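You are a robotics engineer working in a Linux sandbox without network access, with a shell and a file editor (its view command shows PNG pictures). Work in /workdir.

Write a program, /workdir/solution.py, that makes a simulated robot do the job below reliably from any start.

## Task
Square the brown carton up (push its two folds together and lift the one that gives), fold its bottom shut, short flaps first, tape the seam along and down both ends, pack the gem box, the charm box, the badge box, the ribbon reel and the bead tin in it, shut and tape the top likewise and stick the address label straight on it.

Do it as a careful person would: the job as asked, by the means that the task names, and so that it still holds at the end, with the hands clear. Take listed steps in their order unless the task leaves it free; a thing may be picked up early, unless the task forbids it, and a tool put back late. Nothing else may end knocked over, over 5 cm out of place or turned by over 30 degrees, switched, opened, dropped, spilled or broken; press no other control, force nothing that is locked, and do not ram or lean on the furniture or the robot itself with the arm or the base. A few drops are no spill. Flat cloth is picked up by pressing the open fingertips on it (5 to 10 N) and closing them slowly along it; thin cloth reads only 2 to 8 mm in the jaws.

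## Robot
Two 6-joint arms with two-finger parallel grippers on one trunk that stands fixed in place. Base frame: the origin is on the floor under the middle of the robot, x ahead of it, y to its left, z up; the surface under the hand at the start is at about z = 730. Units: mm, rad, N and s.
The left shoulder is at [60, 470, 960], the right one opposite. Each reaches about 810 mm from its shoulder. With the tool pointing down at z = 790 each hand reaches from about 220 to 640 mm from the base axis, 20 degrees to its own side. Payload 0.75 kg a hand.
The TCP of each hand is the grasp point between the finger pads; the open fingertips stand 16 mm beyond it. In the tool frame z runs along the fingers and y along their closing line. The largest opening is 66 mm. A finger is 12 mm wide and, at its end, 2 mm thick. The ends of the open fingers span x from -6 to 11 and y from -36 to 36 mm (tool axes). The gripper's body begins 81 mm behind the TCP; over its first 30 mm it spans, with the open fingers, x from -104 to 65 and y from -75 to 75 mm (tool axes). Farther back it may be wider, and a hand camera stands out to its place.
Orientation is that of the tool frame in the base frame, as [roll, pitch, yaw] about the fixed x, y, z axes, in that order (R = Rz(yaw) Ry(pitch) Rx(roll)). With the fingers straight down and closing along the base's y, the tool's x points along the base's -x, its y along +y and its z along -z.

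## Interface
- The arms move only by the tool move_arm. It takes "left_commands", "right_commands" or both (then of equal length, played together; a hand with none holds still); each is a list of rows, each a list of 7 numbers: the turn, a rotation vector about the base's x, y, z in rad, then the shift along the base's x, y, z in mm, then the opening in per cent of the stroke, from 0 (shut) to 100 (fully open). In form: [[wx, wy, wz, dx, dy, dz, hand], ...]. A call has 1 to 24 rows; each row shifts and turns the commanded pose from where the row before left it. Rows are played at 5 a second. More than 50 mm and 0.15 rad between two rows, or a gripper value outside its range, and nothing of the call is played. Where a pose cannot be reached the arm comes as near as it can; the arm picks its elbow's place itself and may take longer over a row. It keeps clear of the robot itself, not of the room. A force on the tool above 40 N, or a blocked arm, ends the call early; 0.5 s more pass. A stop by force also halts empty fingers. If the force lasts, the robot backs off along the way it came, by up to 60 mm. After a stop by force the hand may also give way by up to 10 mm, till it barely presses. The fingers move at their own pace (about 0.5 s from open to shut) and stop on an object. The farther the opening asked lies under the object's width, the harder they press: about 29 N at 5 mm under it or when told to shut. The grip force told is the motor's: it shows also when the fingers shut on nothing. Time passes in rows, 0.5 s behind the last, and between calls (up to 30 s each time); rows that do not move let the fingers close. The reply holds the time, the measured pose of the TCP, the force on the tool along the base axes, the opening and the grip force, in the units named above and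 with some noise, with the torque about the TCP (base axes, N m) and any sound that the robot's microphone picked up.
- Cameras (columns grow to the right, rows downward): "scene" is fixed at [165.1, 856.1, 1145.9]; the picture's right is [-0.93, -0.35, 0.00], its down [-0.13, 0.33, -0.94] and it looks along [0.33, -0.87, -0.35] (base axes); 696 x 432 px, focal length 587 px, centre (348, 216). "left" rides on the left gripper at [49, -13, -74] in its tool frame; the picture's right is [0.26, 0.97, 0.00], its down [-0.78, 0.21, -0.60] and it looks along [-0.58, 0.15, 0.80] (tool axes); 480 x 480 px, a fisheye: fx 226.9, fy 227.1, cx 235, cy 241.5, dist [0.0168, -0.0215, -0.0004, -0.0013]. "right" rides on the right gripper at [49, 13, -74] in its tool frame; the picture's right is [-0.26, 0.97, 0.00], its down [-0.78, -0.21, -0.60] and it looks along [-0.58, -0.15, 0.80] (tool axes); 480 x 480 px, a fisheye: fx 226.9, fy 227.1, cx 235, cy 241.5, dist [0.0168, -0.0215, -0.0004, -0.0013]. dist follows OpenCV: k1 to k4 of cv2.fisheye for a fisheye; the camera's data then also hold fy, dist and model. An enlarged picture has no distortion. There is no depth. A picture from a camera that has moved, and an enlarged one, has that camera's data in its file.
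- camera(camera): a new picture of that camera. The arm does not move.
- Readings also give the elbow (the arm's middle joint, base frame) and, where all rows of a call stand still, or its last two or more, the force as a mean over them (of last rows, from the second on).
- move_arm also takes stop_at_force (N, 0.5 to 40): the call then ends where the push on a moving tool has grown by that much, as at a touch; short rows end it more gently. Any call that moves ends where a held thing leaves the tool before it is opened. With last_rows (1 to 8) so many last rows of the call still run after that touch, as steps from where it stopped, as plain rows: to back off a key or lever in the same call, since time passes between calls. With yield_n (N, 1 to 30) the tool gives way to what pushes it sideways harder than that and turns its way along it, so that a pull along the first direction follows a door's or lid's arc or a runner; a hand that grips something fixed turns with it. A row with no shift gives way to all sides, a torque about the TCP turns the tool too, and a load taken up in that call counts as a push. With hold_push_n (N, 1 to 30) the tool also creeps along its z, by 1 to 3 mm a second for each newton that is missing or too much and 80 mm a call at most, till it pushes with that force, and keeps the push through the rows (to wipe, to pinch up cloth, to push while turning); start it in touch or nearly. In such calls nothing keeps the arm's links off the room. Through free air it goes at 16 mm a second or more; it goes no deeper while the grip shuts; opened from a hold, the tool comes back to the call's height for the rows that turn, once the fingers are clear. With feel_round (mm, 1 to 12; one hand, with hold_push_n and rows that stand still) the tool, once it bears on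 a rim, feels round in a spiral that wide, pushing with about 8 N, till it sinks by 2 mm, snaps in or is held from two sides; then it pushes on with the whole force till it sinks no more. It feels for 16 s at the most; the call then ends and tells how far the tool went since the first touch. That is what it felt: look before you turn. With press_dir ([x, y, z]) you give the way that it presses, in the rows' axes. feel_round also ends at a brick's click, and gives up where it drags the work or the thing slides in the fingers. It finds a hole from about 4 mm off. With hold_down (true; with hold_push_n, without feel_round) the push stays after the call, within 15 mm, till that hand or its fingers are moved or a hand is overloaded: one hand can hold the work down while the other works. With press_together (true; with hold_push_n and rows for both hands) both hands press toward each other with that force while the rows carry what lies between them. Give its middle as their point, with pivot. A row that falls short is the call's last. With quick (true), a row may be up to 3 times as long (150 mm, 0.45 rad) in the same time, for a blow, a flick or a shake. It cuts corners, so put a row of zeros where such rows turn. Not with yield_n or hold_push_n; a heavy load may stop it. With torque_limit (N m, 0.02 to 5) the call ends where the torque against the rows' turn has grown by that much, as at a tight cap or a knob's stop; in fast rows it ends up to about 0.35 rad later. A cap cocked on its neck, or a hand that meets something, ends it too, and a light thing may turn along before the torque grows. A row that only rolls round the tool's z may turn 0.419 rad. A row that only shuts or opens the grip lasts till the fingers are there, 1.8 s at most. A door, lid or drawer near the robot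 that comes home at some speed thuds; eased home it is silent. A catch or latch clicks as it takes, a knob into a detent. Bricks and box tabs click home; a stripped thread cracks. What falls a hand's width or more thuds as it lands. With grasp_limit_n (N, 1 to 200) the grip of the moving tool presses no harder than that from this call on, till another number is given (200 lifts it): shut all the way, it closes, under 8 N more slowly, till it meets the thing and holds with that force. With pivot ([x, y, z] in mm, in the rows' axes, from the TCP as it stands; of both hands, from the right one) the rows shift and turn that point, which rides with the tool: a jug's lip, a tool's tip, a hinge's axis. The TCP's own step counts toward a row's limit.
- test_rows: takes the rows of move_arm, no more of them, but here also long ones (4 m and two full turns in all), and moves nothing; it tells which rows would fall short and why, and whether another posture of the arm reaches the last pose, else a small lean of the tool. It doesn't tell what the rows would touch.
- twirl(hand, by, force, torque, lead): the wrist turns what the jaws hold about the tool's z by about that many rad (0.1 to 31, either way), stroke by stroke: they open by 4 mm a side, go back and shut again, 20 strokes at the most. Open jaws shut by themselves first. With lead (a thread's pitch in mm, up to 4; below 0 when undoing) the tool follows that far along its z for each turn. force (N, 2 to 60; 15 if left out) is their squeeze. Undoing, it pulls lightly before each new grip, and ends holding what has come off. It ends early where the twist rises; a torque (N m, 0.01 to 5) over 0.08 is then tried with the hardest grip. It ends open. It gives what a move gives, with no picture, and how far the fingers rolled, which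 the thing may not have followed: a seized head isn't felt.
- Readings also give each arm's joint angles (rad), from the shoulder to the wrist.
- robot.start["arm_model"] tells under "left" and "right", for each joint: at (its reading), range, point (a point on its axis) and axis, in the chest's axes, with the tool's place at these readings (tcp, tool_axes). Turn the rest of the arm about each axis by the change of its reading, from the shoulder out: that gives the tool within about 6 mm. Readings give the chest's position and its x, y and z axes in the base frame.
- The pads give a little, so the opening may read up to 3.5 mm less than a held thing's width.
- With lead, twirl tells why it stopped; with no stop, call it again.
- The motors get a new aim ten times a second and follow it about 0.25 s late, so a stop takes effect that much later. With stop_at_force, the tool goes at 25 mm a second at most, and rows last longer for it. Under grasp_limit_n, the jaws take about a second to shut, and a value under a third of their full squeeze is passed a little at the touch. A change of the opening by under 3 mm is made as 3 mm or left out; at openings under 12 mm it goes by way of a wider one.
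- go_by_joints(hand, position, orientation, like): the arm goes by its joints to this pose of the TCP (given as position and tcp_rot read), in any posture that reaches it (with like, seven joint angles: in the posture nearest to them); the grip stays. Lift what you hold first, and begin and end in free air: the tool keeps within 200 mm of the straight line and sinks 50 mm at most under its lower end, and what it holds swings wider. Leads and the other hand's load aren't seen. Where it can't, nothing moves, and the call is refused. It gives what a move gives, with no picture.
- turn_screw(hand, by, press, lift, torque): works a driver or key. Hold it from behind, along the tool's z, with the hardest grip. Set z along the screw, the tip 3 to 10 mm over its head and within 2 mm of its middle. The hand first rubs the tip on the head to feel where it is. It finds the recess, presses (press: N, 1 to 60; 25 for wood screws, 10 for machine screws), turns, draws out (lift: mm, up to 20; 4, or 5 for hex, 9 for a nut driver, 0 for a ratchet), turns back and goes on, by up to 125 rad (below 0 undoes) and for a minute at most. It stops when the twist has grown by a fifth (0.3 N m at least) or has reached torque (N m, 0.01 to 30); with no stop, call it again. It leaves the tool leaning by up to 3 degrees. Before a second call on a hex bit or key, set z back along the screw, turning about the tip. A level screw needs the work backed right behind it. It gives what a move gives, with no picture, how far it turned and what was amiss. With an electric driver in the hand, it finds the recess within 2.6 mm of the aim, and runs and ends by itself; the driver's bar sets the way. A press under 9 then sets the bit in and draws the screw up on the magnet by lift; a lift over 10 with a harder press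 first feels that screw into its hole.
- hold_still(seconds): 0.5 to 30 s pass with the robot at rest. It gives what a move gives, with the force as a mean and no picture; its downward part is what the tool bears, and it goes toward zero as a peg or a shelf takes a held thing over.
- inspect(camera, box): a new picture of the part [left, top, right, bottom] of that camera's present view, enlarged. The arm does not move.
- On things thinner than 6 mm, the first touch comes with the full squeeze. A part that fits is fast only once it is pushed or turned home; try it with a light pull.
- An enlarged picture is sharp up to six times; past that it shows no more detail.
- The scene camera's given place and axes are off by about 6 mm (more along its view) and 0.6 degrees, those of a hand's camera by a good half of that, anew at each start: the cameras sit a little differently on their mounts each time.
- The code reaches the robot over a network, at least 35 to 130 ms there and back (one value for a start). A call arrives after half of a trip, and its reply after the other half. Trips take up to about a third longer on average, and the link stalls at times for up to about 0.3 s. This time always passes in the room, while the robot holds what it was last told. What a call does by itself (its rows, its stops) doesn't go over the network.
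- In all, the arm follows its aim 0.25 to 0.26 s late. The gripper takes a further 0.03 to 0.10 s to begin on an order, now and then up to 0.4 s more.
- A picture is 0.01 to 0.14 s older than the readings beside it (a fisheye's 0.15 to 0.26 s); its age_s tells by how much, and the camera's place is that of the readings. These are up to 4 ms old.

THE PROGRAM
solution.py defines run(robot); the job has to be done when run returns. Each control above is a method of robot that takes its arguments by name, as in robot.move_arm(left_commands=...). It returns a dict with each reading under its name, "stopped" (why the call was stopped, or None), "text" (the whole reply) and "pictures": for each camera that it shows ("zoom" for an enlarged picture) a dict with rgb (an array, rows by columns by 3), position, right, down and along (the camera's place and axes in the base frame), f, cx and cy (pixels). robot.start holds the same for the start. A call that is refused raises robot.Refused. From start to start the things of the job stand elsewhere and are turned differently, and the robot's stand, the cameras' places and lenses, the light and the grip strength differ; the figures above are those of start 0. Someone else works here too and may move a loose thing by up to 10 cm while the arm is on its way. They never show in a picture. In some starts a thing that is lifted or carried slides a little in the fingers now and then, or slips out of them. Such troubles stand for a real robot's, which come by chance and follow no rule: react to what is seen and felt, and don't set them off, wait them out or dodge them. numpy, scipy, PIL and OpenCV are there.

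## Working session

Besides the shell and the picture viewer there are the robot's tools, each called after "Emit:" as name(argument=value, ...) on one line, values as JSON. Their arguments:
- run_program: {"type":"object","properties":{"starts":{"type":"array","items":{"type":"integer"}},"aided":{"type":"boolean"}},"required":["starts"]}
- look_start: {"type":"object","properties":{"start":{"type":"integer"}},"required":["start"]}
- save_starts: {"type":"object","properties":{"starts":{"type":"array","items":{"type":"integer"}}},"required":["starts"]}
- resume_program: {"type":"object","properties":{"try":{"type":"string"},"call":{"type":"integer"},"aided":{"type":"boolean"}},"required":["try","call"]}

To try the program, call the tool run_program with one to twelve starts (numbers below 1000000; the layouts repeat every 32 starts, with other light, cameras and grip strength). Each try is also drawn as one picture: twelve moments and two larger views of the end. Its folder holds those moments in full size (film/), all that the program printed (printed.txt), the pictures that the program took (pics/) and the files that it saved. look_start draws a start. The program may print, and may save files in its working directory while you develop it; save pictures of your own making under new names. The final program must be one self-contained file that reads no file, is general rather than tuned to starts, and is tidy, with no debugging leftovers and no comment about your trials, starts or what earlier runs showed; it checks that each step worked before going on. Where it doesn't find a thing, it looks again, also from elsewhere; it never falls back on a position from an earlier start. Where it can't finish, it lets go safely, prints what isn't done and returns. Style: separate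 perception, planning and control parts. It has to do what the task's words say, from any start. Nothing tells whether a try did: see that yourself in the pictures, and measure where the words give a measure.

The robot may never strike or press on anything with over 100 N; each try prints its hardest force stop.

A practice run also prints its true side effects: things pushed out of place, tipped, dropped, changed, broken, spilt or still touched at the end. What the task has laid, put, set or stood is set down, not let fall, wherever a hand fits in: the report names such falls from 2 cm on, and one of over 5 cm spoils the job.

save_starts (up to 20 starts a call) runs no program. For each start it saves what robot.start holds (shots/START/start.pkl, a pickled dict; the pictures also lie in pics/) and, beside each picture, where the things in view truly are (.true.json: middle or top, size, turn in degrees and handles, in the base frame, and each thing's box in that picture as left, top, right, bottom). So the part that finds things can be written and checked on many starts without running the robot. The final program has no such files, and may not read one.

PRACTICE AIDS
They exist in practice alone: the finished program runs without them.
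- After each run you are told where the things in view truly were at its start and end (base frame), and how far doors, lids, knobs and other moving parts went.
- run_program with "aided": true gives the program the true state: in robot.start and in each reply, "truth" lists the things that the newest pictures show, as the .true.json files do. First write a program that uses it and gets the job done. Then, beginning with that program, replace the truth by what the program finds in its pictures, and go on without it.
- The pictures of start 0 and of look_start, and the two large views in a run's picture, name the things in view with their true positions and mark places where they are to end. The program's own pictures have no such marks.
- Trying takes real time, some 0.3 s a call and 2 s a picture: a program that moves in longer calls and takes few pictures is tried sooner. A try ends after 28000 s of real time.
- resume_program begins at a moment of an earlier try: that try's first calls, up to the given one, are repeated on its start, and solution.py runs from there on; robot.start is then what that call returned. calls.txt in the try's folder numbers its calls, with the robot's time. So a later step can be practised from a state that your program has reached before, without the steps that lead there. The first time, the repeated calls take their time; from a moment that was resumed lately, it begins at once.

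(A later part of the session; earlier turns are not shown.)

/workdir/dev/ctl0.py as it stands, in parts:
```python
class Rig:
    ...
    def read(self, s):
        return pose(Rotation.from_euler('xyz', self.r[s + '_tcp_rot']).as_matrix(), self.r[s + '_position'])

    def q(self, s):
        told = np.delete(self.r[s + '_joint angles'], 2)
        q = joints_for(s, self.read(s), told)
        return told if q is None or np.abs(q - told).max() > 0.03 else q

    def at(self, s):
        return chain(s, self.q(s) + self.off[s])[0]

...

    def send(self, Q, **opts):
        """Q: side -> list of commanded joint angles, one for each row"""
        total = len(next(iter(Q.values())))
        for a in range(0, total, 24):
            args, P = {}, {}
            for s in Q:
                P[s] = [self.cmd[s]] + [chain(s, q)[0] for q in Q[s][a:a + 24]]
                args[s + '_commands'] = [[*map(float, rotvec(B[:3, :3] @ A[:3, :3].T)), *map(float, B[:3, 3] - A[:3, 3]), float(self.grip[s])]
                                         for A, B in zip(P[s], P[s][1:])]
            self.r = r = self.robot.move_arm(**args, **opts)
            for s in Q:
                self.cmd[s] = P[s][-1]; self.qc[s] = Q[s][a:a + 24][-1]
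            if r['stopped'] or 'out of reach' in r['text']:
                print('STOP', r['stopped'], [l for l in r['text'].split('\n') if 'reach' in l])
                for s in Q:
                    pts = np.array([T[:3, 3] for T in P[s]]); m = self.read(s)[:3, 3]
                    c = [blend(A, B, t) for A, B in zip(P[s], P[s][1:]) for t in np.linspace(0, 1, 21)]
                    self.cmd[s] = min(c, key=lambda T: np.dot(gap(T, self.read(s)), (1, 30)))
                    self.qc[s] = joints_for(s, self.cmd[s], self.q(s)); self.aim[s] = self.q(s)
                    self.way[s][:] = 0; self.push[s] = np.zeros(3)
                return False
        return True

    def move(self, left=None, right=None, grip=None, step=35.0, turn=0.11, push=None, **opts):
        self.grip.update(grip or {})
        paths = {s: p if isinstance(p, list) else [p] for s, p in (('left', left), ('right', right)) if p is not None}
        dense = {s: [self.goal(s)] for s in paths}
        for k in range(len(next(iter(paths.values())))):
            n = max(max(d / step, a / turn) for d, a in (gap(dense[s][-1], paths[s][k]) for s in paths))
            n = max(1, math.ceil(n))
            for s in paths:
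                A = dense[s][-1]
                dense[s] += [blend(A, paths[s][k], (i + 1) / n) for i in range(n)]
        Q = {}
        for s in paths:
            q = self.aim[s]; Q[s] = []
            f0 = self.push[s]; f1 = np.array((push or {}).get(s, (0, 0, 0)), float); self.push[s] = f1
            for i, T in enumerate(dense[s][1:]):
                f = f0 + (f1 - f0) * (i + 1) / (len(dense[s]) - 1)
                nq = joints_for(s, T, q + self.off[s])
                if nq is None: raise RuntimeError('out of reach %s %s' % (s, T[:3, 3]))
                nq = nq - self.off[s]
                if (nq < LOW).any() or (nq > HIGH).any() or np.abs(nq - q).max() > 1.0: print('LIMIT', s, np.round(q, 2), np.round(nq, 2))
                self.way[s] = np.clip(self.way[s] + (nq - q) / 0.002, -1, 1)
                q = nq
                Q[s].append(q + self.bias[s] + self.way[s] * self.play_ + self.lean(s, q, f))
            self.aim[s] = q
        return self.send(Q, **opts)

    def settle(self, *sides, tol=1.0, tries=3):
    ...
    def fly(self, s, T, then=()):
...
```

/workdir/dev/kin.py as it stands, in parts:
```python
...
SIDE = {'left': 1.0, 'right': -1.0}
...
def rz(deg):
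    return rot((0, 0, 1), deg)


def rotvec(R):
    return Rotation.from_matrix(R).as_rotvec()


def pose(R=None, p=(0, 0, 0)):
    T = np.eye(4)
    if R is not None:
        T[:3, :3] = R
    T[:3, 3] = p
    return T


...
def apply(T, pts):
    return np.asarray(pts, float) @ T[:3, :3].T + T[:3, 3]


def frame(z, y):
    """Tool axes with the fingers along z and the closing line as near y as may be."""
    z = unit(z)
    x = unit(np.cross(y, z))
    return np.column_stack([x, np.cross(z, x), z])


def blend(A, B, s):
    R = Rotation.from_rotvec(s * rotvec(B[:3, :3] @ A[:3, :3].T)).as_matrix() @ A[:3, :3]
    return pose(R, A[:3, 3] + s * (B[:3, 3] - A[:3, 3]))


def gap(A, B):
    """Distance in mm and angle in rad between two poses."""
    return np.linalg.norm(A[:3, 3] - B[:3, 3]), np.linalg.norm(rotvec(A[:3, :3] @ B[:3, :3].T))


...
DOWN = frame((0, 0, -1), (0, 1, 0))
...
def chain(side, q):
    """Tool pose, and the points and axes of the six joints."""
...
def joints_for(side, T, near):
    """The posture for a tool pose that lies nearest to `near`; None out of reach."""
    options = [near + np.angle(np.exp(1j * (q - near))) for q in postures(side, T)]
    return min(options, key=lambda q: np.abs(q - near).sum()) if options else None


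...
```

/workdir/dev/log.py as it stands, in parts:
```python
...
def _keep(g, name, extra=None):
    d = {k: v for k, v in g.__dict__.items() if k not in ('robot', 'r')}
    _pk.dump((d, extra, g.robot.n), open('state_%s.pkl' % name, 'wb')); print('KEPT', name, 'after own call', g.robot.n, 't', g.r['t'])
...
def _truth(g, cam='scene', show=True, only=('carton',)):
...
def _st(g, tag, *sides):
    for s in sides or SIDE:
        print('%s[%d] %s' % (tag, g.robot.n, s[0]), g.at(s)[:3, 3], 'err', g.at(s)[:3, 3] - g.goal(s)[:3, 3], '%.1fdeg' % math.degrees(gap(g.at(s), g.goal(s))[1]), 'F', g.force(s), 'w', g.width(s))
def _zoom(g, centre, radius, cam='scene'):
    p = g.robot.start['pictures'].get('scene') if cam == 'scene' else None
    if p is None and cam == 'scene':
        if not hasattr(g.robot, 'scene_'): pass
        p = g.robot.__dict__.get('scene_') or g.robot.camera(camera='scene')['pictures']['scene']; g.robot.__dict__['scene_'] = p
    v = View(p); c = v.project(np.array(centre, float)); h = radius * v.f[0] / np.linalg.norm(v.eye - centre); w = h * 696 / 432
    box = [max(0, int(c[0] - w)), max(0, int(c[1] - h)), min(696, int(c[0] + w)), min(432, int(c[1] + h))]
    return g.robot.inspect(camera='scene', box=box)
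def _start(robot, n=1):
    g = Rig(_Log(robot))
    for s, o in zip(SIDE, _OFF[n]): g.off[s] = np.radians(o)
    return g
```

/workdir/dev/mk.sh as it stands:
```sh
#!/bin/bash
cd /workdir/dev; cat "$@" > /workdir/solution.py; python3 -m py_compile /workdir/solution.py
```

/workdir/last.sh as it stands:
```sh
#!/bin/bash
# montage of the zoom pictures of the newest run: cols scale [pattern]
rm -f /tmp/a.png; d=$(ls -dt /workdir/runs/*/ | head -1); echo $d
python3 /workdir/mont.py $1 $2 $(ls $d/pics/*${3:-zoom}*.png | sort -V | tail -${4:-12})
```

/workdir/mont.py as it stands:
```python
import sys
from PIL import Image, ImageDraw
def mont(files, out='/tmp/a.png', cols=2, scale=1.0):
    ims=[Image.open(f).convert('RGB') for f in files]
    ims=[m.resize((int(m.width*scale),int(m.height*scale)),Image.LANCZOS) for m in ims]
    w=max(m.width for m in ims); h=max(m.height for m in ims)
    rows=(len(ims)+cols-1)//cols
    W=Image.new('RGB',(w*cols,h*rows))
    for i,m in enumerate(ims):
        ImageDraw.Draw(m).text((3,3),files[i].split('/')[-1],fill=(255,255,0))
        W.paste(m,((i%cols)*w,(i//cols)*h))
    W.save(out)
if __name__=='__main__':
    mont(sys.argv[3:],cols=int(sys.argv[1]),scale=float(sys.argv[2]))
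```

```bash
cd /workdir; head -20 runs/018_start1/printed.txt; python3 mont.py 2 0.9 $(ls runs/018_start1/pics/*zoom.png | sort -V | head -4)
```

```text
touch[4] l [315.3  69.4 739.4] err [-0.9  0.9  1.9] 0.4deg F [-4.5  7.7 11.2] w 0.0
touch[4] r [ 440.5 -204.5  739.9] err [ 0.5 -1.3 -0.3] 0.3deg F [-6.4 -2.2  3.5] w 40.0
725.9689878146684 723.7353314627471
over[8] l [334.3  69.9 758.7] err [ 1.   1.4 -0.7] 0.5deg F [ 0.5 -1.9  3.8] w 0.0
over[8] r [ 440.8 -203.6  741. ] err [ 0.8 -0.4 -0.4] 0.4deg F [-0.8 -1.8 -6.1] w 40.0
ledge[10] l [337.8  66.4 749.2] err [ 4.5 -2.1 10.8] 1.5deg F [-8.2 13.1 20.4] w 0.0
ledge[10] r [ 441.3 -203.6  741.4] err [ 1.3 -0.4 -0. ] 0.5deg F [-0.3 -0.5 -5.7] w 40.0
[346.8  67.7 736. ] dz 9.993163283077706
in[12] l [340.6  66.3 749.3] err [ 7.3 -2.2 11. ] 1.7deg F [-5.7 12.3 17.5] w 0.0
in[12] r [ 451.3 -199.8  739.8] err [ 11.3 -20.6  -1.6] 2.0deg F [ -9.6 -15.1   7.6] w 39.8
  truth[13]: brown carton [467.  80. 732.] yaw -88.0 tilt 0; FBF=-0 LBF=1 BW=178 LW=2 BBF=0 BTF=0 LTF=0
arc15[14] l [340.1  66.2 750.5] err [ 6.8 -2.3 12.1] 1.8deg F [-7.8 12.9 20.1] w 0.0
arc15[14] r [ 453.7 -198.   764.5] err [ 13.7 -24.   -8.8] 2.7deg F [  2.5 -10.  -11.1] w 39.4
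  truth[15]: brown carton [463.  83. 770.] yaw -86.0 tilt 18; FBF=-2 LBF=2 BW=178 LW=2 BBF=0 BTF=0 LTF=0
arc45[17] l [337.8  68.8 739.6] err [4.5 0.3 1.2] 1.0deg F [-1.4  1.2  4.8] w 0.0
arc45[17] r [ 439.7 -135.5  835.3] err [-0.3 -0.3 -1.6] 0.3deg F [-0.5  0.1 -6.7] w 40.0
  truth[18]: brown carton [470. 134. 733.] yaw -85.0 tilt 0; FBF=0 LBF=-0 BBF=0 LW=2 BW=178 BTF=-0 FTF=1
arc90[20] l [337.8  68.9 739.5] err [4.5 0.4 1.1] 1.0deg F [-1.6  2.9  5.1] w 0.0
arc90[20] r [437.6 -27.8 875.8] err [-2.4  1.3  0.6] 0.4deg F [-10.7 -10.1  -0.2] w 40.0
  truth[21]: brown carton [470. 134. 732.] yaw -85.0 tilt 0; FBF=0 LBF=-0 BBF=0 BW=178 LW=2 BTF=-0 FTF=1 LTF=-0
```

View /tmp/a.png

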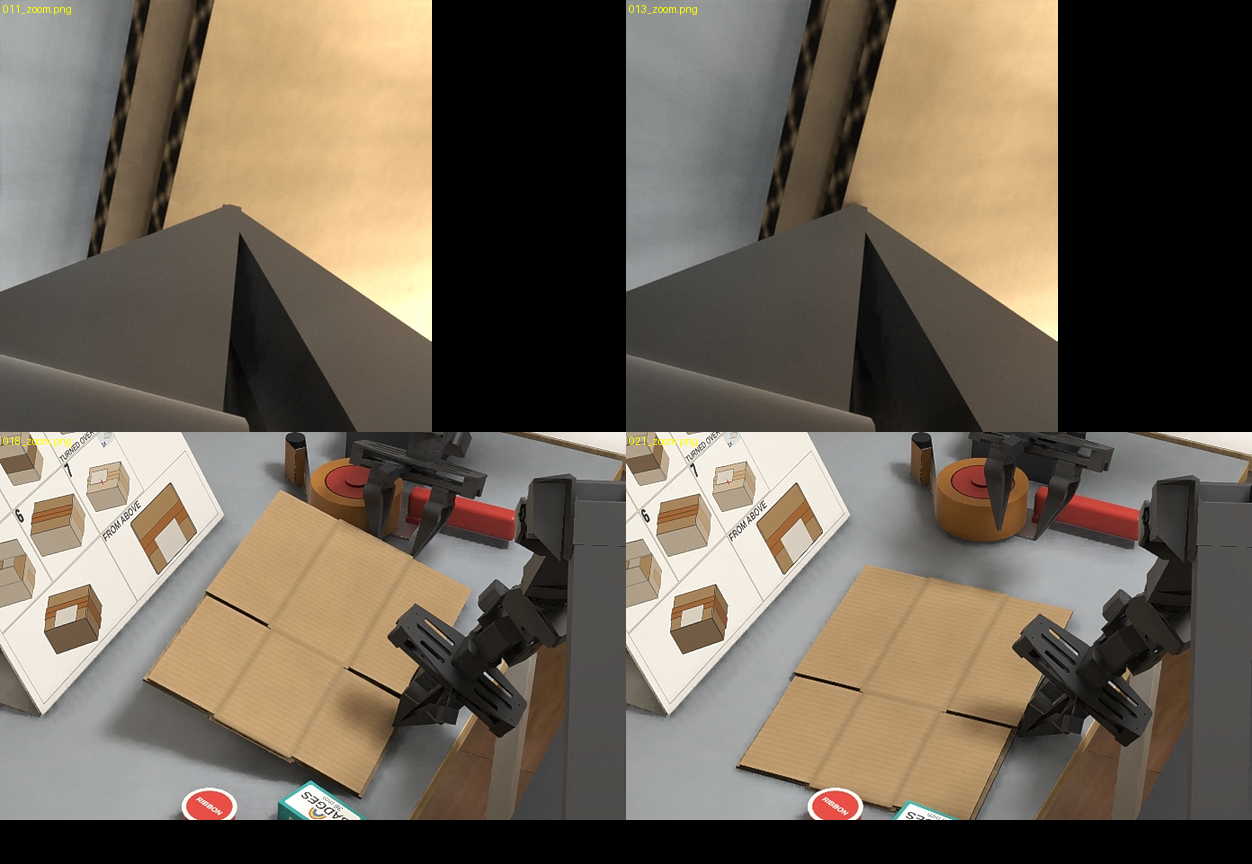

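```bash
cd /workdir/dev; cat > e6.py <<'EOF'

def tipat(R,tip,local=(0,0,16)): return pose(R,np.array(tip)-R@np.array(local))
def run(robot):
    g=_start(robot)
    s,c=math.sin,math.cos; rad=math.radians
    L=lambda x,z,t=33: tipat(frame((s(rad(t)),0,-c(rad(t))),(1,0,0)),(x,70,z),(1.5,0,16))
    R=lambda y,z,t=25: tipat(frame((0,s(rad(t)),-c(rad(t))),(1,0,0)),(400,y,z),(-4,0,16))
    g.fly('left',L(330,860)); g.fly('right',R(-205,860))
    g.move(L(325,750),R(-205,750),grip={'left':0,'right':60})
    g.move(L(325,724),R(-205,724),step=10)
    zl=apply(g.at('left'),(1.5,0,16))[2]; zr=apply(g.at('right'),(-4,0,16))[2]; print(zl,zr)
    g.move(L(337,zl+15),R(-205,zr+1.5)); g.settle('left','right')
    g.move(L(337,zl+2),step=5); print(apply(g.at('left'),(1.5,0,16)),'dz',apply(g.at('left'),(1.5,0,16))[2]-zl)
    g.move(L(337,zl+3.5),push={'left':(0,0,-12)}); _st(g,'ledge','left'); print(apply(g.at('left'),(1.5,0,16)),'dz',apply(g.at('left'),(1.5,0,16))[2]-zl)
    g.robot.inspect(camera='left',box=[175,140,295,260])
    g.move(right=R(-187,zr+1.5),step=4); _st(g,'in'); _truth(g)
    arc=lambda a: (-187+150*(1-c(rad(a))),zr+1.5+150*s(rad(a))-5-a/8)
    for a1,a2 in ((2,15),(15,45),(45,90)):
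        A=np.linspace(a1,a2,8)[1:]
        g.move(right=[R(*arc(a)) for a in A]); _st(g,'arc%d'%a2,'right'); T=_truth(g)
        _zoom(g,(460,50,780),200)
        if T['brown carton left wall']['now']<3: return
    _keep(g,'squared')
    for a in (90,105,120,135):
        g.move(right=[R(*arc(b)) for b in np.linspace(80,a,5)],step=15); _truth(g)
        g.move(right=[R(*arc(b)) for b in np.linspace(a,55,8)],step=15)
        g.robot.hold_still(seconds=5); _truth(g)
    _zoom(g,(460,50,780),200)
EOF
./mk.sh kin.py cam.py ctl0.py log.py e6.py
```

```text
(no output)
```

Emit:
run_program(starts=[1], aided=true)

```text
start 1: the program ran to its end; ended at 71 s after 43 calls; force stops 0; side effects: oc carton front bottom is still touched; picture: runs/019_start1/film.png
truly, at the start (base frame, mm): brown carton middle [460.0, 80.0, 732.0], turned -90.0 degrees; gem box middle [380.0, 421.0, 744.0], turned -55.0 degrees; brown carton inside top [420.0, 80.0, 808.0], turned -90.0 degrees; charm box middle [486.0, 463.0, 745.0], turned 130.0 degrees; badge box middle [359.0, 238.0, 742.0], turned -20.0 degrees; ribbon reel middle [455.0, 284.0, 744.0], turned 162.0 degrees; bead tin middle [622.0, 427.0, 743.0], turned 68.0 degrees; address label middle [515.0, -440.0, 805.0], turned -90.0 degrees; brown carton back bottom flap middle [376.0, -70.0, 741.0], turned to 0.0 degrees (shut 90.0, open 0.0); brown carton back wall middle [460.0, -70.0, 741.0], turned to 178.0 degrees (shut 90.0, open 0.0); brown carton front bottom flap middle [376.0, 80.0, 732.0], turned to 0.0 degrees (shut 90.0, open 0.0); brown carton left bottom flap middle [380.0, 115.0, 738.0], turned to 0.0 degrees (shut 90.0, open 0.0); brown carton left wall middle [460.0, 115.0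, 738.0], turned to 2.0 degrees (shut 90.0, open 0.0); brown carton back top flap middle [544.0, -70.0, 741.0], turned to 0.0 degrees (shut 90.0, open 0.0); brown carton front top flap middle [544.0, 80.0, 732.0], turned to 0.0 degrees (shut 90.0, open 0.0); brown carton left top flap middle [540.0, 115.0, 738.0], turned to 0.0 degrees (shut 90.0, open 0.0)
truly, at the end (base frame, mm): brown carton middle [463.0, 91.0, 732.0], turned -86.0 degrees; gem box middle [380.0, 421.0, 744.0], turned -55.0 degrees; brown carton inside top [424.0, 88.0, 808.0], turned -86.0 degrees; charm box middle [486.0, 463.0, 745.0], turned 130.0 degrees; badge box middle [359.0, 238.0, 742.0], turned -20.0 degrees; ribbon reel middle [455.0, 284.0, 744.0], turned 162.0 degrees; bead tin middle [622.0, 427.0, 743.0], turned 68.0 degrees; address label middle [515.0, -440.0, 805.0], turned -90.0 degrees; brown carton front bottom flap middle [380.0, 85.0, 732.0], turned to -0.0 degrees (shut 90.0, open 0.0); brown carton left bottom flap middle [381.0, 121.0, 746.0], turned to 0.3 degrees (shut 90.0, open 0.0); brown carton back bottom flap middle [391.0, -63.0, 756.0], turned to 0.8 degrees (shut 90.0, open 0.0); brown carton left wall middle [461.0, 127.0, 746.0], turned to 8.1 degrees (shut 90.0, open 0.0); brown carton back wall middle [475.0, -57.0, 757.0], turned to 171.9 degrees (shut 90.0, open 0.0); brown carton back top flap middle [558.0, -50.0, 757.0], turned to 0.0 degrees (shut 90.0, open 0.0); brown carton left top flap middle [540.0, 133.0, 746.0], turned to 0.0 degrees (shut 90.0, open 0.0); brown carton front top flap middle [547.0, 98.0, 732.0], turned to 0.0 degrees (shut 90.0, open 0.0)
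truly, parts that move: brown carton back bottom flap turns from 90 (shut) to 0 (open) degrees: 0 at the start, 0 to 0.8 on the way, 0.8 at the end; brown carton back wall turns from 90 (shut) to 0 (open) degrees: 178 at the start, 139 to 178 on the way, 171.9 at the end; brown carton front bottom flap turns from 90 (shut) to 0 (open) degrees: 0 at the start, -0.1 to 0 on the way, -0 at the end; brown carton left bottom flap turns from 90 (shut) to 0 (open) degrees: 0 at the start, 0 to 0.3 on the way, 0.3 at the end; brown carton left wall turns from 90 (shut) to 0 (open) degrees: 2 at the start, 2 to 41 on the way, 8.1 at the end; brown carton back top flap turns from 90 (shut) to 0 (open) degrees: 0 at the start, 0 to 0 on the way, 0 at the end; brown carton front top flap turns from 90 (shut) to 0 (open) degrees: 0 at the start, 0 to 0 on the way, 0 at the end; brown carton left top flap turns from 90 (shut) to 0 (open) degrees: 0 at the start, 0 to 0 on the way, 0 at the end
725.9689972891667 724.1830599192782
[339.2  69.8 729.5] dz 3.498201066534193
ledge[10] l [330.9  67.8 742.8] err [ 2.6 -0.7 -0.1] 0.3deg F [ 1.6 -3.2  4.4] w 0.0
[339.6  69.3 729.4] dz 3.4148221170474926
in[12] l [330.9  68.  742.7] err [ 2.6 -0.5 -0.1] 0.4deg F [ 2.2 -2.7  4.1] w 0.0
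in[12] r [ 403.5 -200.8  740.2] err [  3.5 -10.6  -1.6] 1.0deg F [ -8.2 -12.4  10.5] w 40.5
  truth[13]: brown carton [461.  79. 732.] yaw -90.0 tilt 0; FBF=-0 LBF=0 BBF=0 LW=2 BW=178 BTF=0 LTF=0
arc15[14] r [ 403.  -195.2  769. ] err [  3.  -10.2  -4.9] 1.4deg F [ 0.7 -5.1 -7.3] w 40.0
  truth[15]: brown carton [461.  81. 732.] yaw -89.0 tilt 0; FBF=-0 LBF=0 BBF=0 LW=12 BW=168 BTF=0 LTF=0
arc45[17] r [ 408.9 -157.9  835.8] err [  8.9 -11.7  -1.5] 1.4deg F [-0.6 -8.2 -2. ] w 40.0
  truth[18]: brown carton [462.  86. 732.] yaw -88.0 tilt 0; FBF=-0 LBF=0 RBF=-0 BBF=0 BW=139 LW=41 BTF=0
arc90[20] r [397.2 -40.9 871.7] err [-2.8 -0.8 -4. ] 0.9deg F [-8.9 -8.1  0.2] w 40.0
  truth[21]: brown carton [464.  92. 732.] yaw -86.0 tilt 0; FBF=-0 LBF=0 BBF=1 LW=8 BW=172 RBF=-0 RW=8 BTF=0
KEPT squared after own call 22 t 21.3
  truth[24]: brown carton [464.  92. 732.] yaw -86.0 tilt 0; FBF=-0 LBF=0 BBF=1 LW=8 BW=172 BTF=0 LTF=0 FTF=0
  truth[27]: brown carton [464.  92. 732.] yaw -86.0 tilt 0; FBF=-0 LBF=0 BBF=1 LW=8 BW=172 BTF=0 LTF=0 FTF=0
  truth[29]: brown carton [464.  92. 732.] yaw -86.0 tilt 0; FBF=-0 LBF=0 BBF=1 LW=8 BW=172 BTF=0 LTF=0 FTF=0
  truth[32]: brown carton [464.  92. 732.] yaw -86.0 tilt 0; FBF=-0 LBF=0 BBF=1 LW=8 BW=172 BTF=0 LTF=0 FTF=0
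  truth[34]: brown carton [464.  92. 732.] yaw -86.0 tilt 0; FBF=-0 LBF=0 LW=8 BBF=1 BW=172 FTF=0 LTF=0 BTF=0
  truth[37]: brown carton [464.  91. 732.] yaw -86.0 tilt 0; FBF=-0 LBF=0 BBF=1 LW=8 BW=172 BTF=0 LTF=0 FTF=0
  truth[39]: brown carton [464.  91. 732.] yaw -86.0 tilt 0; FBF=-0 LBF=0 LW=8 BBF=1 BW=172 LTF=0 FTF=0 BTF=0
  truth[42]: brown carton [463.  91. 732.] yaw -86.0 tilt 0; FBF=-0 LBF=0 BBF=1 LW=8 BW=172 BTF=0 LTF=0 FTF=0
```

```bash
cd /workdir; ./last.sh 3 0.7
```

```text
/workdir/runs/019_start1/
```

View /tmp/a.png

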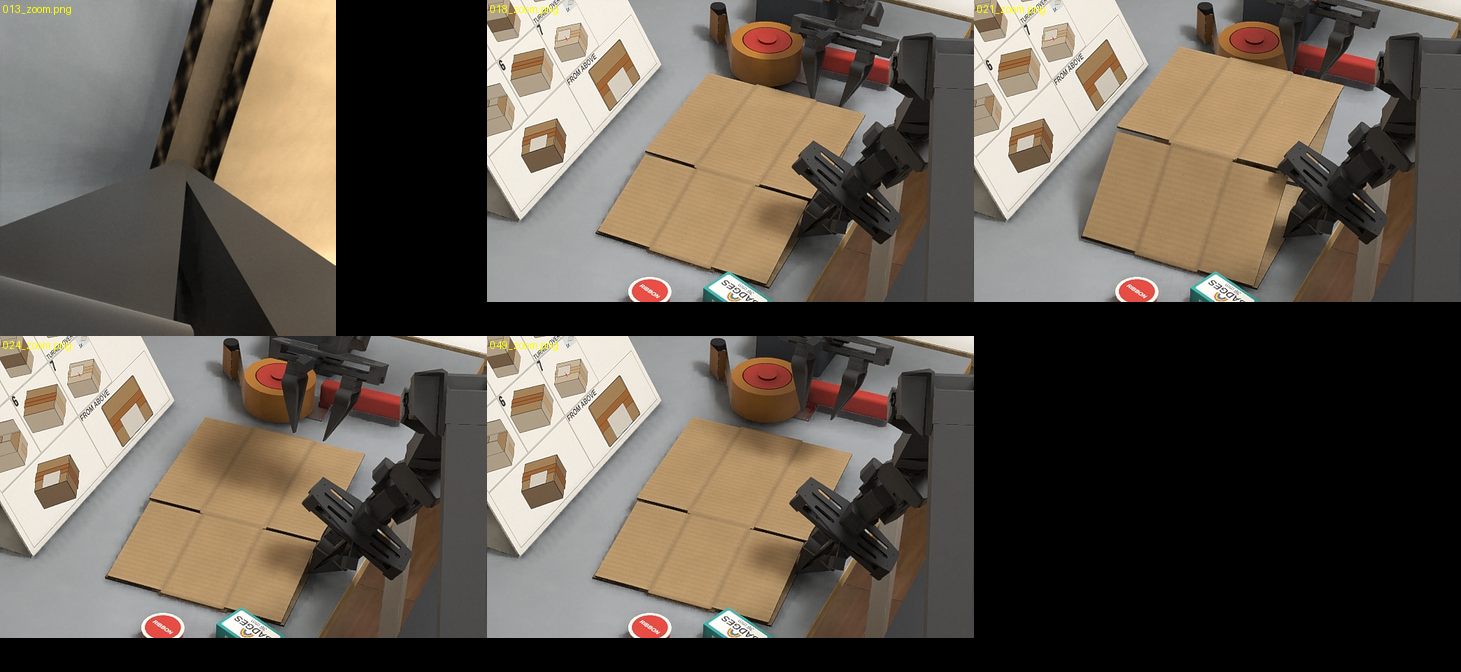

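```bash
cd /workdir/dev; cat > e6.py <<'EOF'

def tipat(R,tip,local=(0,0,16)): return pose(R,np.array(tip)-R@np.array(local))
def run(robot):
    g=_start(robot)
    s,c=math.sin,math.cos; rad=math.radians
    L=lambda x,z,t=33: tipat(frame((s(rad(t)),0,-c(rad(t))),(1,0,0)),(x,70,z),(1.5,0,16))
    R=lambda y,z,t=25: tipat(frame((0,s(rad(t)),-c(rad(t))),(1,0,0)),(400,y,z),(7,0,16))
    g.fly('left',L(330,860)); g.fly('right',R(-195,860))
    g.move(L(325,750),R(-195,750),grip={'left':0,'right':60})
    g.move(L(325,724),R(-195,728),step=10)
    zl=apply(g.at('left'),(1.5,0,16))[2]; zr=apply(g.at('right'),(-4,0,16))[2]; print(zl,zr)
    g.move(L(337,zl+15),R(-195,zr+6)); g.settle('left','right')
    g.move(L(337,zl+2),step=5); print('dz',apply(g.at('left'),(1.5,0,16))[2]-zl)
    g.move(L(337,zl-2),push={'left':(0,0,-20)}); _st(g,'ledge','left')
    def arc(a):
        d=np.interp(a,(40,75),(0,25)); lead=np.interp(a,(30,70),(10,5))
        if a<76: return (-34-150*c(rad(a))+0.24*d+lead,zr+2+150*s(rad(a))-d,25)
        return (-34-125*c(rad(a))+lead,zr+2+125*s(rad(a)),np.interp(a,(90,130),(25,40)))
    g.move(right=R(*arc(2)),step=4); _st(g,'in')
    for a1,a2 in ((2,40),(40,90)):
        A=np.linspace(a1,a2,12)[1:]
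        g.move(right=[R(*arc(a)) for a in A]); _st(g,'arc%d'%a2); T=_truth(g)
        _zoom(g,(460,50,780),200)
        if T['brown carton left wall']['now']<3: return
    _keep(g,'squared')
    for a in (90,105,120,135):
        g.move(right=[R(*arc(b)) for b in np.linspace(80,a,5)],step=15); _truth(g)
        B=R(*arc(a)); B[1,3]=-130; B[2,3]=zr+100
        g.move(right=B,step=15); _truth(g)
        g.robot.hold_still(seconds=10); _truth(g)
    _zoom(g,(460,50,780),200)
EOF
./mk.sh kin.py cam.py ctl0.py log.py e6.py
```

```text
(no output)
```

Emit:
run_program(starts=[1], aided=true)

```text
start 1: the program crashed; ended at 21 s after 18 calls; force stops 0; side effects: none; picture: runs/020_start1/film.png
truly, at the start (base frame, mm): brown carton middle [460.0, 80.0, 732.0], turned -90.0 degrees; gem box middle [380.0, 421.0, 744.0], turned -55.0 degrees; brown carton inside top [420.0, 80.0, 808.0], turned -90.0 degrees; charm box middle [486.0, 463.0, 745.0], turned 130.0 degrees; badge box middle [359.0, 238.0, 742.0], turned -20.0 degrees; ribbon reel middle [455.0, 284.0, 744.0], turned 162.0 degrees; bead tin middle [622.0, 427.0, 743.0], turned 68.0 degrees; address label middle [515.0, -440.0, 805.0], turned -90.0 degrees; brown carton back bottom flap middle [376.0, -70.0, 741.0], turned to 0.0 degrees (shut 90.0, open 0.0); brown carton back wall middle [460.0, -70.0, 741.0], turned to 178.0 degrees (shut 90.0, open 0.0); brown carton front bottom flap middle [376.0, 80.0, 732.0], turned to 0.0 degrees (shut 90.0, open 0.0); brown carton left bottom flap middle [380.0, 115.0, 738.0], turned to 0.0 degrees (shut 90.0, open 0.0); brown carton left wall middle [460.0, 115.0, 738.0], turned to 2.0 degrees (shut 90.0, open 0.0); brown carton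 back top flap middle [544.0, -70.0, 741.0], turned to 0.0 degrees (shut 90.0, open 0.0); brown carton front top flap middle [544.0, 80.0, 732.0], turned to 0.0 degrees (shut 90.0, open 0.0); brown carton left top flap middle [540.0, 115.0, 738.0], turned to 0.0 degrees (shut 90.0, open 0.0)
truly, at the end (base frame, mm): brown carton middle [470.0, 122.0, 732.0], turned -83.0 degrees; gem box middle [380.0, 421.0, 744.0], turned -55.0 degrees; brown carton inside top [430.0, 118.0, 809.0], turned -83.0 degrees; charm box middle [486.0, 463.0, 745.0], turned 130.0 degrees; badge box middle [356.0, 253.0, 742.0], turned -4.0 degrees; ribbon reel middle [455.0, 284.0, 744.0], turned 162.0 degrees; bead tin middle [622.0, 427.0, 743.0], turned 68.0 degrees; address label middle [515.0, -440.0, 805.0], turned -90.0 degrees; brown carton front bottom flap middle [386.0, 112.0, 732.0], turned to 0.2 degrees (shut 90.0, open 0.0); brown carton left bottom flap middle [386.0, 150.0, 752.0], turned to 0.6 degrees (shut 90.0, open 0.0); brown carton right bottom flap middle [412.0, -69.0, 748.0], turned to -0.6 degrees (shut 90.0, open 0.0); brown carton back bottom flap middle [403.0, -33.0, 769.0], turned to 0.1 degrees (shut 90.0, open 0.0); brown carton back wall middle [487.0, -23.0, 769.0], turned to 167.1 degrees (shut 90.0, open 0.0); brown carton left wall middle [465.0, 159.0, 752.0], turned to 12.9 degrees (shut 90.0, open 0.0); brown carton back top flap middle [570.0, -13.0, 769.0], turned to 0.0 degrees (shut 90.0, open 0.0); red tape gun middle [499.0, -281.0, 759.0], turned 2.0 degrees
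truly, parts that move: brown carton back bottom flap turns from 90 (shut) to 0 (open) degrees: 0 at the start, 0 to 0.1 on the way, 0.1 at the end; brown carton back wall turns from 90 (shut) to 0 (open) degrees: 178 at the start, 141.9 to 178 on the way, 167.1 at the end; brown carton front bottom flap turns from 90 (shut) to 0 (open) degrees: 0 at the start, -0.2 to 0.2 on the way, 0.2 at the end; brown carton left bottom flap turns from 90 (shut) to 0 (open) degrees: 0 at the start, 0 to 1.2 on the way, 0.6 at the end; brown carton left wall turns from 90 (shut) to 0 (open) degrees: 2 at the start, 2 to 38.1 on the way, 12.9 at the end; brown carton back top flap turns from 90 (shut) to 0 (open) degrees: 0 at the start, 0 to 0 on the way, 0 at the end; brown carton front top flap turns from 90 (shut) to 0 (open) degrees: 0 at the start, 0 to 0 on the way, 0 at the end; brown carton left top flap turns from 90 (shut) to 0 (open) degrees: 0 at the start, 0 to 0 on the way, 0 at the end
725.9761101036296 724.0951796932693
dz 3.527945525591008
ledge[10] l [329.8  68.4 742.3] err [ 1.5 -0.1  4.9] 0.5deg F [-4.7  5.1 28.6] w 0.0
in[11] l [330.   68.4 742.3] err [ 1.7 -0.1  4.9] 0.5deg F [-4.8  7.5 27.9] w 0.0
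in[11] r [ 404.4 -199.4  740.2] err [  4.4 -12.4  -2.7] 1.7deg F [ -8.5 -13.2  10.1] w 40.5
arc40[12] l [330.   68.3 742.3] err [ 1.7 -0.2  4.9] 0.5deg F [-4.7  6.4 29. ] w 0.0
arc40[12] r [ 406.  -166.9  830.2] err [  6.  -13.6  -3.9] 1.9deg F [ 0.2 -8.3 -4.3] w 40.1
  truth[13]: brown carton [460.  80. 732.] yaw -90.0 tilt 0; FBF=-0 LBF=0 RBF=-0 BBF=0 BW=142 LW=38 BTF=0
STOP stopped in row 11 (right hand): the arm was blocked (hand on something outside); the commanded pose is now the measured one []
arc90[15] l [337.6  74.4 742.9] err [9.3 5.9 5.5] 1.9deg F [ 0.7 -2.5 -1.1] w 0.0
arc90[15] r [ 449.2 -128.   851.5] err [0. 0. 0.] 0.0deg F [ 9.1  5.4 -2.4] w 40.0
  truth[16]: brown carton [470. 122. 732.] yaw -83.0 tilt 0; FBF=0 LBF=1 RBF=-1 BBF=0 RW=13 BW=167 LW=13 RTF=-0
KEPT squared after own call 17 t 20.9
Traceback (most recent call last):
  File "solution.py", line 453, in run
    g.move(right=[R(*arc(b)) for b in np.linspace(80,a,5)],step=15); _truth(g)
    ~~~~~~^^^^^^^^^^^^^^^^^^^^^^^^^^^^^^^^^^^^^^^^^^^^^^^^^^^^^^^^^
  File "solution.py", line 322, in move
    return self.send(Q, **opts)
           ~~~~~~~~~^^^^^^^^^^^
  File "solution.py", line 284, in send
    self.r = r = self.robot.move_arm(**args, **opts)
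                 ~~~~~~~~~~~~~~~~~~~^^^^^^^^^^^^^^^^
  File "solution.py", line 388, in g
    r = f(**kw); self.n += 1; self._put(name, kw, r); self.last = r
Refused: row 1 steps farther than a row can; nothing moved
```

```bash
cd /workdir; ./last.sh 3 0.7
```

```text
/workdir/runs/020_start1/
```

View /tmp/a.png

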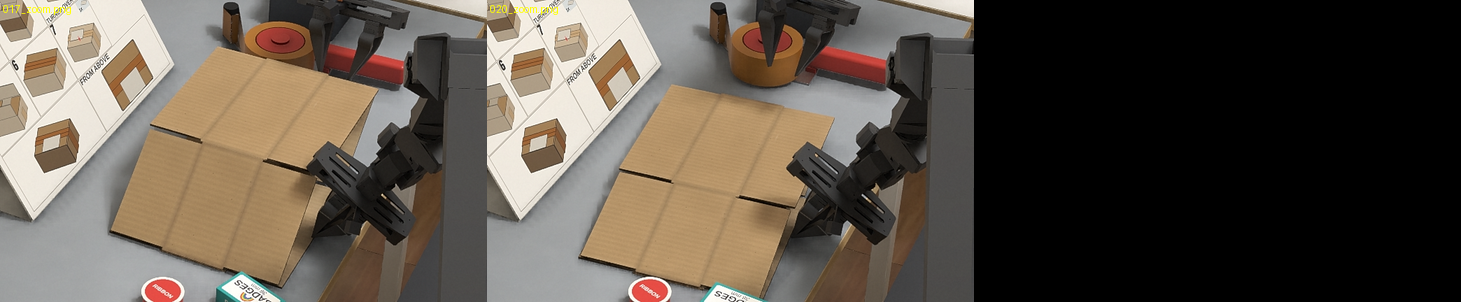

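```bash
cd /workdir/dev; python3 - <<'EOF'
s=open('ctl0.py').read()
a=s.index('    def send'); b=s.index('    def move')
s=s[:a]+'''    def send(self, Q, **opts):
        """Q: side -> list of commanded joint angles, one for each row"""
        P = {s: [self.cmd[s]] for s in Q}
        for k in range(len(next(iter(Q.values())))):
            ends = {s: chain(s, Q[s][k])[0] for s in Q}
            n = max(1, math.ceil(max(max(d / 49, a / 0.145) for d, a in (gap(P[s][-1], ends[s]) for s in Q))))
            for s in Q:
                A = P[s][-1]
                P[s] += [blend(A, ends[s], (i + 1) / n) for i in range(n)]
        total = len(next(iter(P.values()))) - 1
        for a in range(0, total, 24):
            part = {s: P[s][a:a + 25] for s in Q}
            args = {s + '_commands': [[*map(float, rotvec(B[:3, :3] @ A[:3, :3].T)), *map(float, B[:3, 3] - A[:3, 3]), float(self.grip[s])]
                                      for A, B in zip(p, p[1:])] for s, p in part.items()}
            self.r = r = self.robot.move_arm(**args, **opts)
            if r['stopped'] or 'out of reach' in r['text']:
                print('STOP', r['stopped'], [l for l in r['text'].split('\\n') if 'reach' in l])
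                for s in SIDE:
                    if 'measured one' in r['text']:
                        self.cmd[s] = self.read(s)
                    elif s in Q:
                        c = [blend(A, B, t) for A, B in zip(part[s], part[s][1:]) for t in np.linspace(0, 1, 21)]
                        self.cmd[s] = min(c, key=lambda T: np.dot(gap(T, self.read(s)), (1, 30)))
                    else: continue
                    self.qc[s] = joints_for(s, self.cmd[s], self.q(s)); self.aim[s] = self.q(s)
                    self.way[s][:] = 0; self.push[s] = np.zeros(3)
                return False
            for s in Q: self.cmd[s] = part[s][-1]
        for s in Q: self.qc[s] = Q[s][-1]
        return True

'''+s[b:]
open('ctl0.py','w').write(s)
s=open('e6.py').read()
s=s.replace('''        d=np.interp(a,(40,75),(0,25)); lead=np.interp(a,(30,70),(10,5))
        if a<76: return (-34-150*c(rad(a))+0.24*d+lead,zr+2+150*s(rad(a))-d,25)
        return (-34-125*c(rad(a))+lead,zr+2+125*s(rad(a)),np.interp(a,(90,130),(25,40)))
''','''        d=np.interp(a,(2,40,75,100),(2,4,6,15)); lead=np.interp(a,(30,70),(9,6))
        return (-34-(150-d)*c(rad(a))+lead,zr+2+(150-d)*s(rad(a)),np.interp(a,(90,130),(25,40)))
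''').replace("if T['brown carton left wall']['now']<3: return","if T['brown carton left wall']['now']<a2-15: return")
open('e6.py','w').write(s)
EOF
./mk.sh kin.py cam.py ctl0.py log.py e6.py
```

```text
(no output)
```

Emit:
run_program(starts=[1], aided=true)

```text
start 1: the program ran to its end; ended at 21 s after 17 calls; force stops 0; side effects: none; picture: runs/021_start1/film.png
truly, at the start (base frame, mm): brown carton middle [460.0, 80.0, 732.0], turned -90.0 degrees; gem box middle [380.0, 421.0, 744.0], turned -55.0 degrees; brown carton inside top [420.0, 80.0, 808.0], turned -90.0 degrees; charm box middle [486.0, 463.0, 745.0], turned 130.0 degrees; badge box middle [359.0, 238.0, 742.0], turned -20.0 degrees; ribbon reel middle [455.0, 284.0, 744.0], turned 162.0 degrees; bead tin middle [622.0, 427.0, 743.0], turned 68.0 degrees; address label middle [515.0, -440.0, 805.0], turned -90.0 degrees; brown carton back bottom flap middle [376.0, -70.0, 741.0], turned to 0.0 degrees (shut 90.0, open 0.0); brown carton back wall middle [460.0, -70.0, 741.0], turned to 178.0 degrees (shut 90.0, open 0.0); brown carton front bottom flap middle [376.0, 80.0, 732.0], turned to 0.0 degrees (shut 90.0, open 0.0); brown carton left bottom flap middle [380.0, 115.0, 738.0], turned to 0.0 degrees (shut 90.0, open 0.0); brown carton left wall middle [460.0, 115.0, 738.0], turned to 2.0 degrees (shut 90.0, open 0.0); brown carton back top flap middle [544.0, -70.0, 741.0], turned to 0.0 degrees (shut 90.0, open 0.0); brown carton front top flap middle [544.0, 80.0, 732.0], turned to 0.0 degrees (shut 90.0, open 0.0); brown carton left top flap middle [540.0, 115.0, 738.0], turned to 0.0 degrees (shut 90.0, open 0.0)
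truly, at the end (base frame, mm): brown carton middle [477.0, 142.0, 732.0], turned -75.0 degrees; gem box middle [380.0, 421.0, 744.0], turned -55.0 degrees; brown carton inside top [439.0, 132.0, 808.0], turned -75.0 degrees; charm box middle [486.0, 463.0, 745.0], turned 130.0 degrees; badge box middle [355.0, 256.0, 742.0], turned 0.0 degrees; ribbon reel middle [455.0, 284.0, 744.0], turned 162.0 degrees; bead tin middle [622.0, 427.0, 743.0], turned 68.0 degrees; address label middle [515.0, -440.0, 805.0], turned -90.0 degrees; brown carton front bottom flap middle [396.0, 120.0, 732.0], turned to 0.6 degrees (shut 90.0, open 0.0); brown carton left bottom flap middle [390.0, 157.0, 752.0], turned to 0.3 degrees (shut 90.0, open 0.0); brown carton back bottom flap middle [434.0, -21.0, 769.0], turned to -0.6 degrees (shut 90.0, open 0.0); brown carton back wall middle [515.0, 1.0, 769.0], turned to 167.2 degrees (shut 90.0, open 0.0); brown carton left wall middle [467.0, 178.0, 752.0], turned to 12.8 degrees (shut 90.0, open 0.0); brown carton back top flap middle [596.0, 22.0, 769.0], turned to 0.0 degrees (shut 90.0, open 0.0); brown carton front top flap middle [558.0, 164.0, 732.0], turned to 0.4 degrees (shut 90.0, open 0.0); brown carton left top flap middle [544.0, 199.0, 752.0], turned to 0.0 degrees (shut 90.0, open 0.0)
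truly, parts that move: brown carton back bottom flap turns from 90 (shut) to 0 (open) degrees: 0 at the start, -0.6 to 0 on the way, -0.6 at the end; brown carton back wall turns from 90 (shut) to 0 (open) degrees: 178 at the start, 140 to 178 on the way, 167.2 at the end; brown carton front bottom flap turns from 90 (shut) to 0 (open) degrees: 0 at the start, -0.2 to 0.6 on the way, 0.6 at the end; brown carton left bottom flap turns from 90 (shut) to 0 (open) degrees: 0 at the start, 0 to 0.3 on the way, 0.3 at the end; brown carton left wall turns from 90 (shut) to 0 (open) degrees: 2 at the start, 2 to 40 on the way, 12.8 at the end; brown carton back top flap turns from 90 (shut) to 0 (open) degrees: 0 at the start, 0 to 0 on the way, 0 at the end; brown carton front top flap turns from 90 (shut) to 0 (open) degrees: 0 at the start, 0 to 0.4 on the way, 0.4 at the end; brown carton left top flap turns from 90 (shut) to 0 (open) degrees: 0 at the start, 0 to 0 on the way, 0 at the end
725.9726740515399 724.0627926422098
dz 3.059971496757271
ledge[10] l [328.5  68.  742.1] err [ 0.2 -0.5  4.7] 0.6deg F [-7.8 12.2 33.2] w 0.0
in[11] l [328.7  68.1 742.1] err [ 0.4 -0.4  4.7] 0.9deg F [-8.2 11.6 31.9] w 0.0
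in[11] r [ 405.2 -199.5  740.1] err [  5.2 -13.5  -2.7] 1.7deg F [-10.8 -15.9   9.7] w 40.5
arc40[12] l [328.8  68.  741.9] err [ 0.5 -0.5  4.6] 0.9deg F [-6.7 10.9 33.1] w 0.0
arc40[12] r [ 412.3 -164.4  833.5] err [ 12.3 -13.7   2.1] 2.4deg F [-0.7 -7.6 -2.1] w 40.1
  truth[13]: brown carton [461.  80. 732.] yaw -90.0 tilt 0; FBF=-0 LBF=0 RBF=-0 BBF=0 BW=140 LW=40 BTF=0
arc90[15] l [332.4  69.2 739.7] err [4.1 0.7 2.3] 1.6deg F [-3.6  8.9 28.1] w 0.0
arc90[15] r [398.3 -40.7 873.2] err [-1.7  0.4 -3. ] 0.3deg F [-7.7 -8.3  1.4] w 40.0
  truth[16]: brown carton [477. 142. 732.] yaw -75.0 tilt 0; FBF=1 LBF=0 BBF=-1 RBF=-1 BW=167 LW=13 RW=13 BTF=0
```

```bash
cd /workdir/dev; sed -i 's/L=lambda x,z,t=33/L=lambda x,z,t=49/; s/L(337,/L(338,/g' e6.py; ./mk.sh kin.py cam.py ctl0.py log.py e6.py
```

```text
(no output)
```

Emit:
run_program(starts=[1], aided=true)

```text
start 1: the program ran to its end; ended at 18 s after 14 calls; force stops 0; side effects: none; picture: runs/022_start1/film.png
truly, at the start (base frame, mm): brown carton middle [460.0, 80.0, 732.0], turned -90.0 degrees; gem box middle [380.0, 421.0, 744.0], turned -55.0 degrees; brown carton inside top [420.0, 80.0, 808.0], turned -90.0 degrees; charm box middle [486.0, 463.0, 745.0], turned 130.0 degrees; badge box middle [359.0, 238.0, 742.0], turned -20.0 degrees; ribbon reel middle [455.0, 284.0, 744.0], turned 162.0 degrees; bead tin middle [622.0, 427.0, 743.0], turned 68.0 degrees; address label middle [515.0, -440.0, 805.0], turned -90.0 degrees; brown carton back bottom flap middle [376.0, -70.0, 741.0], turned to 0.0 degrees (shut 90.0, open 0.0); brown carton back wall middle [460.0, -70.0, 741.0], turned to 178.0 degrees (shut 90.0, open 0.0); brown carton front bottom flap middle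 [376.0, 80.0, 732.0], turned to 0.0 degrees (shut 90.0, open 0.0); brown carton left bottom flap middle [380.0, 115.0, 738.0], turned to 0.0 degrees (shut 90.0, open 0.0); brown carton left wall middle [460.0, 115.0, 738.0], turned to 2.0 degrees (shut 90.0, open 0.0); brown carton back top flap middle [544.0, -70.0, 741.0], turned to 0.0 degrees (shut 90.0, open 0.0); brown carton front top flap middle [544.0, 80.0, 732.0], turned to 0.0 degrees (shut 90.0, open 0.0); brown carton left top flap middle [540.0, 115.0, 738.0], turned to 0.0 degrees (shut 90.0, open 0.0)
truly, at the end (base frame, mm): brown carton middle [460.0, 80.0, 732.0], turned -90.0 degrees; gem box middle [380.0, 421.0, 744.0], turned -55.0 degrees; brown carton inside top [420.0, 80.0, 808.0], turned -90.0 degrees; charm box middle [486.0, 463.0, 745.0], turned 130.0 degrees; badge box middle [359.0, 238.0, 742.0], turned -20.0 degrees; ribbon reel middle [455.0, 284.0, 744.0], turned 162.0 degrees; bead tin middle [622.0, 427.0, 743.0], turned 68.0 degrees; address label middle [515.0, -440.0, 805.0], turned -90.0 degrees; brown carton front bottom flap middle [376.0, 80.0, 732.0], turned to 0.0 degrees (shut 90.0, open 0.0); brown carton left bottom flap middle [380.0, 115.0, 738.0], turned to 0.0 degrees (shut 90.0, open 0.0); brown carton back bottom flap middle [376.0, -70.0, 741.0], turned to 0.0 degrees (shut 90.0, open 0.0); brown carton left wall middle [460.0, 115.0, 738.0], turned to 2.0 degrees (shut 90.0, open 0.0); brown carton back wall middle [460.0, -70.0, 741.0], turned to 178.0 degrees (shut 90.0, open 0.0); brown carton back top flap middle [544.0, -70.0, 741.0], turned to 0.0 degrees (shut 90.0, open 0.0); red tape gun middle [499.0, -281.0, 759.0], turned 2.0 degrees; brown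 carton left top flap middle [540.0, 115.0, 738.0], turned to 0.0 degrees (shut 90.0, open 0.0)
truly, parts that move: brown carton back bottom flap turns from 90 (shut) to 0 (open) degrees: 0 at the start, 0 to 0 on the way, 0 at the end; brown carton back wall turns from 90 (shut) to 0 (open) degrees: 178 at the start, 178 to 178 on the way, 178 at the end; brown carton front bottom flap turns from 90 (shut) to 0 (open) degrees: 0 at the start, 0 to 0 on the way, 0 at the end; brown carton left bottom flap turns from 90 (shut) to 0 (open) degrees: 0 at the start, 0 to 0 on the way, 0 at the end; brown carton left wall turns from 90 (shut) to 0 (open) degrees: 2 at the start, 2 to 2 on the way, 2 at the end; brown carton back top flap turns from 90 (shut) to 0 (open) degrees: 0 at the start, 0 to 0 on the way, 0 at the end; brown carton front top flap turns from 90 (shut) to 0 (open) degrees: 0 at the start, 0 to 0 on the way, 0 at the end; brown carton left top flap turns from 90 (shut) to 0 (open) degrees: 0 at the start, 0 to 0 on the way, 0 at the end
STOP None ["left hand out of reach, approached as far as the arm can: row 4 (row 4: the arm would meet the robot's body; short by 7.0 mm and 0.0 rad)"]
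STOP None ["left hand out of reach, approached as far as the arm can: row 1 (row 1: the arm would meet the robot's body; short by 3.0 mm and 0.0 rad)"]
754.9064483140694 739.5771093241249
dz 1.456204909402686
STOP None ["left hand out of reach, approached as far as the arm can: row 1 (row 1: the arm would meet the robot's body; short by 18.0 mm and 0.035 rad)"]
ledge[10] l [321.7  71.1 753.2] err [0. 0. 0.] 0.0deg F [-0.7  2.6  3.7] w 0.0
in[11] l [321.7  71.2 753. ] err [ 0.   0.1 -0.2] 0.0deg F [-1.   2.2  4.3] w 0.0
in[11] r [ 400.4 -186.2  757.9] err [ 0.4 -0.2 -0.4] 0.6deg F [-7.1 -6.   3.2] w 40.0
arc40[12] l [321.8  71.3 752.7] err [ 0.1  0.2 -0.5] 0.1deg F [-0.8  3.2  3.5] w 0.0
arc40[12] r [ 399.2 -149.7  847.2] err [-0.8  1.   0.3] 0.3deg F [-0.9 -0.1 -6.1] w 40.0
  truth[13]: brown carton [460.  80. 732.] yaw -90.0 tilt 0; FBF=0 LBF=0 BBF=0 LW=2 BW=178 BTF=0 LTF=0
```

```bash
cd /workdir/dev; cat > e7.py <<'EOF'
import re
def run(robot):
    g=_start(robot); g.off['left'][:]=0; g.off['right'][:]=0
    g.fly('right',pose(DOWN,(400,-450,1000)))
    def probe(T):
        A=g.cmd['left']
        t=robot.test_rows(left_commands=[[*map(float,rotvec(T[:3,:3]@A[:3,:3].T)),*map(float,T[:3,3]-A[:3,3]),100.0]])['text']
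        return t
    g.fly('left',pose(DOWN,(420,200,950)))
    t=probe(pose(DOWN,(100,100,800))); print(t)
    for name,R in (('down',DOWN),('down90',rz(90)@DOWN),('fwd',frame((1,0,0),(0,1,0))),('fwd45',frame((1,0,-1),(1,0,0)))):
        g.fly('left',pose(R,(450,200,950)))
        for z in (745,800,880,960,1050):
            out=[]
            for y in (-100,0,100,200,300,450):
                lo,hi=50,480
                if 'short' in probe(pose(R,(430,y,z))) and 'body' not in probe(pose(R,(430,y,z))): hi=330
                for _ in range(6):
                    m=(lo+hi)/2; t=probe(pose(R,(m,y,z)))
                    if 'short by' in t: lo=m; why=t
                    else: hi=m
                out.append('%3.0f%s'%(hi,'b' if 'body' in why else '?'))
            print(name,z,*out)
EOF
./mk.sh kin.py cam.py ctl0.py log.py e7.py
```

```text
(no output)
```

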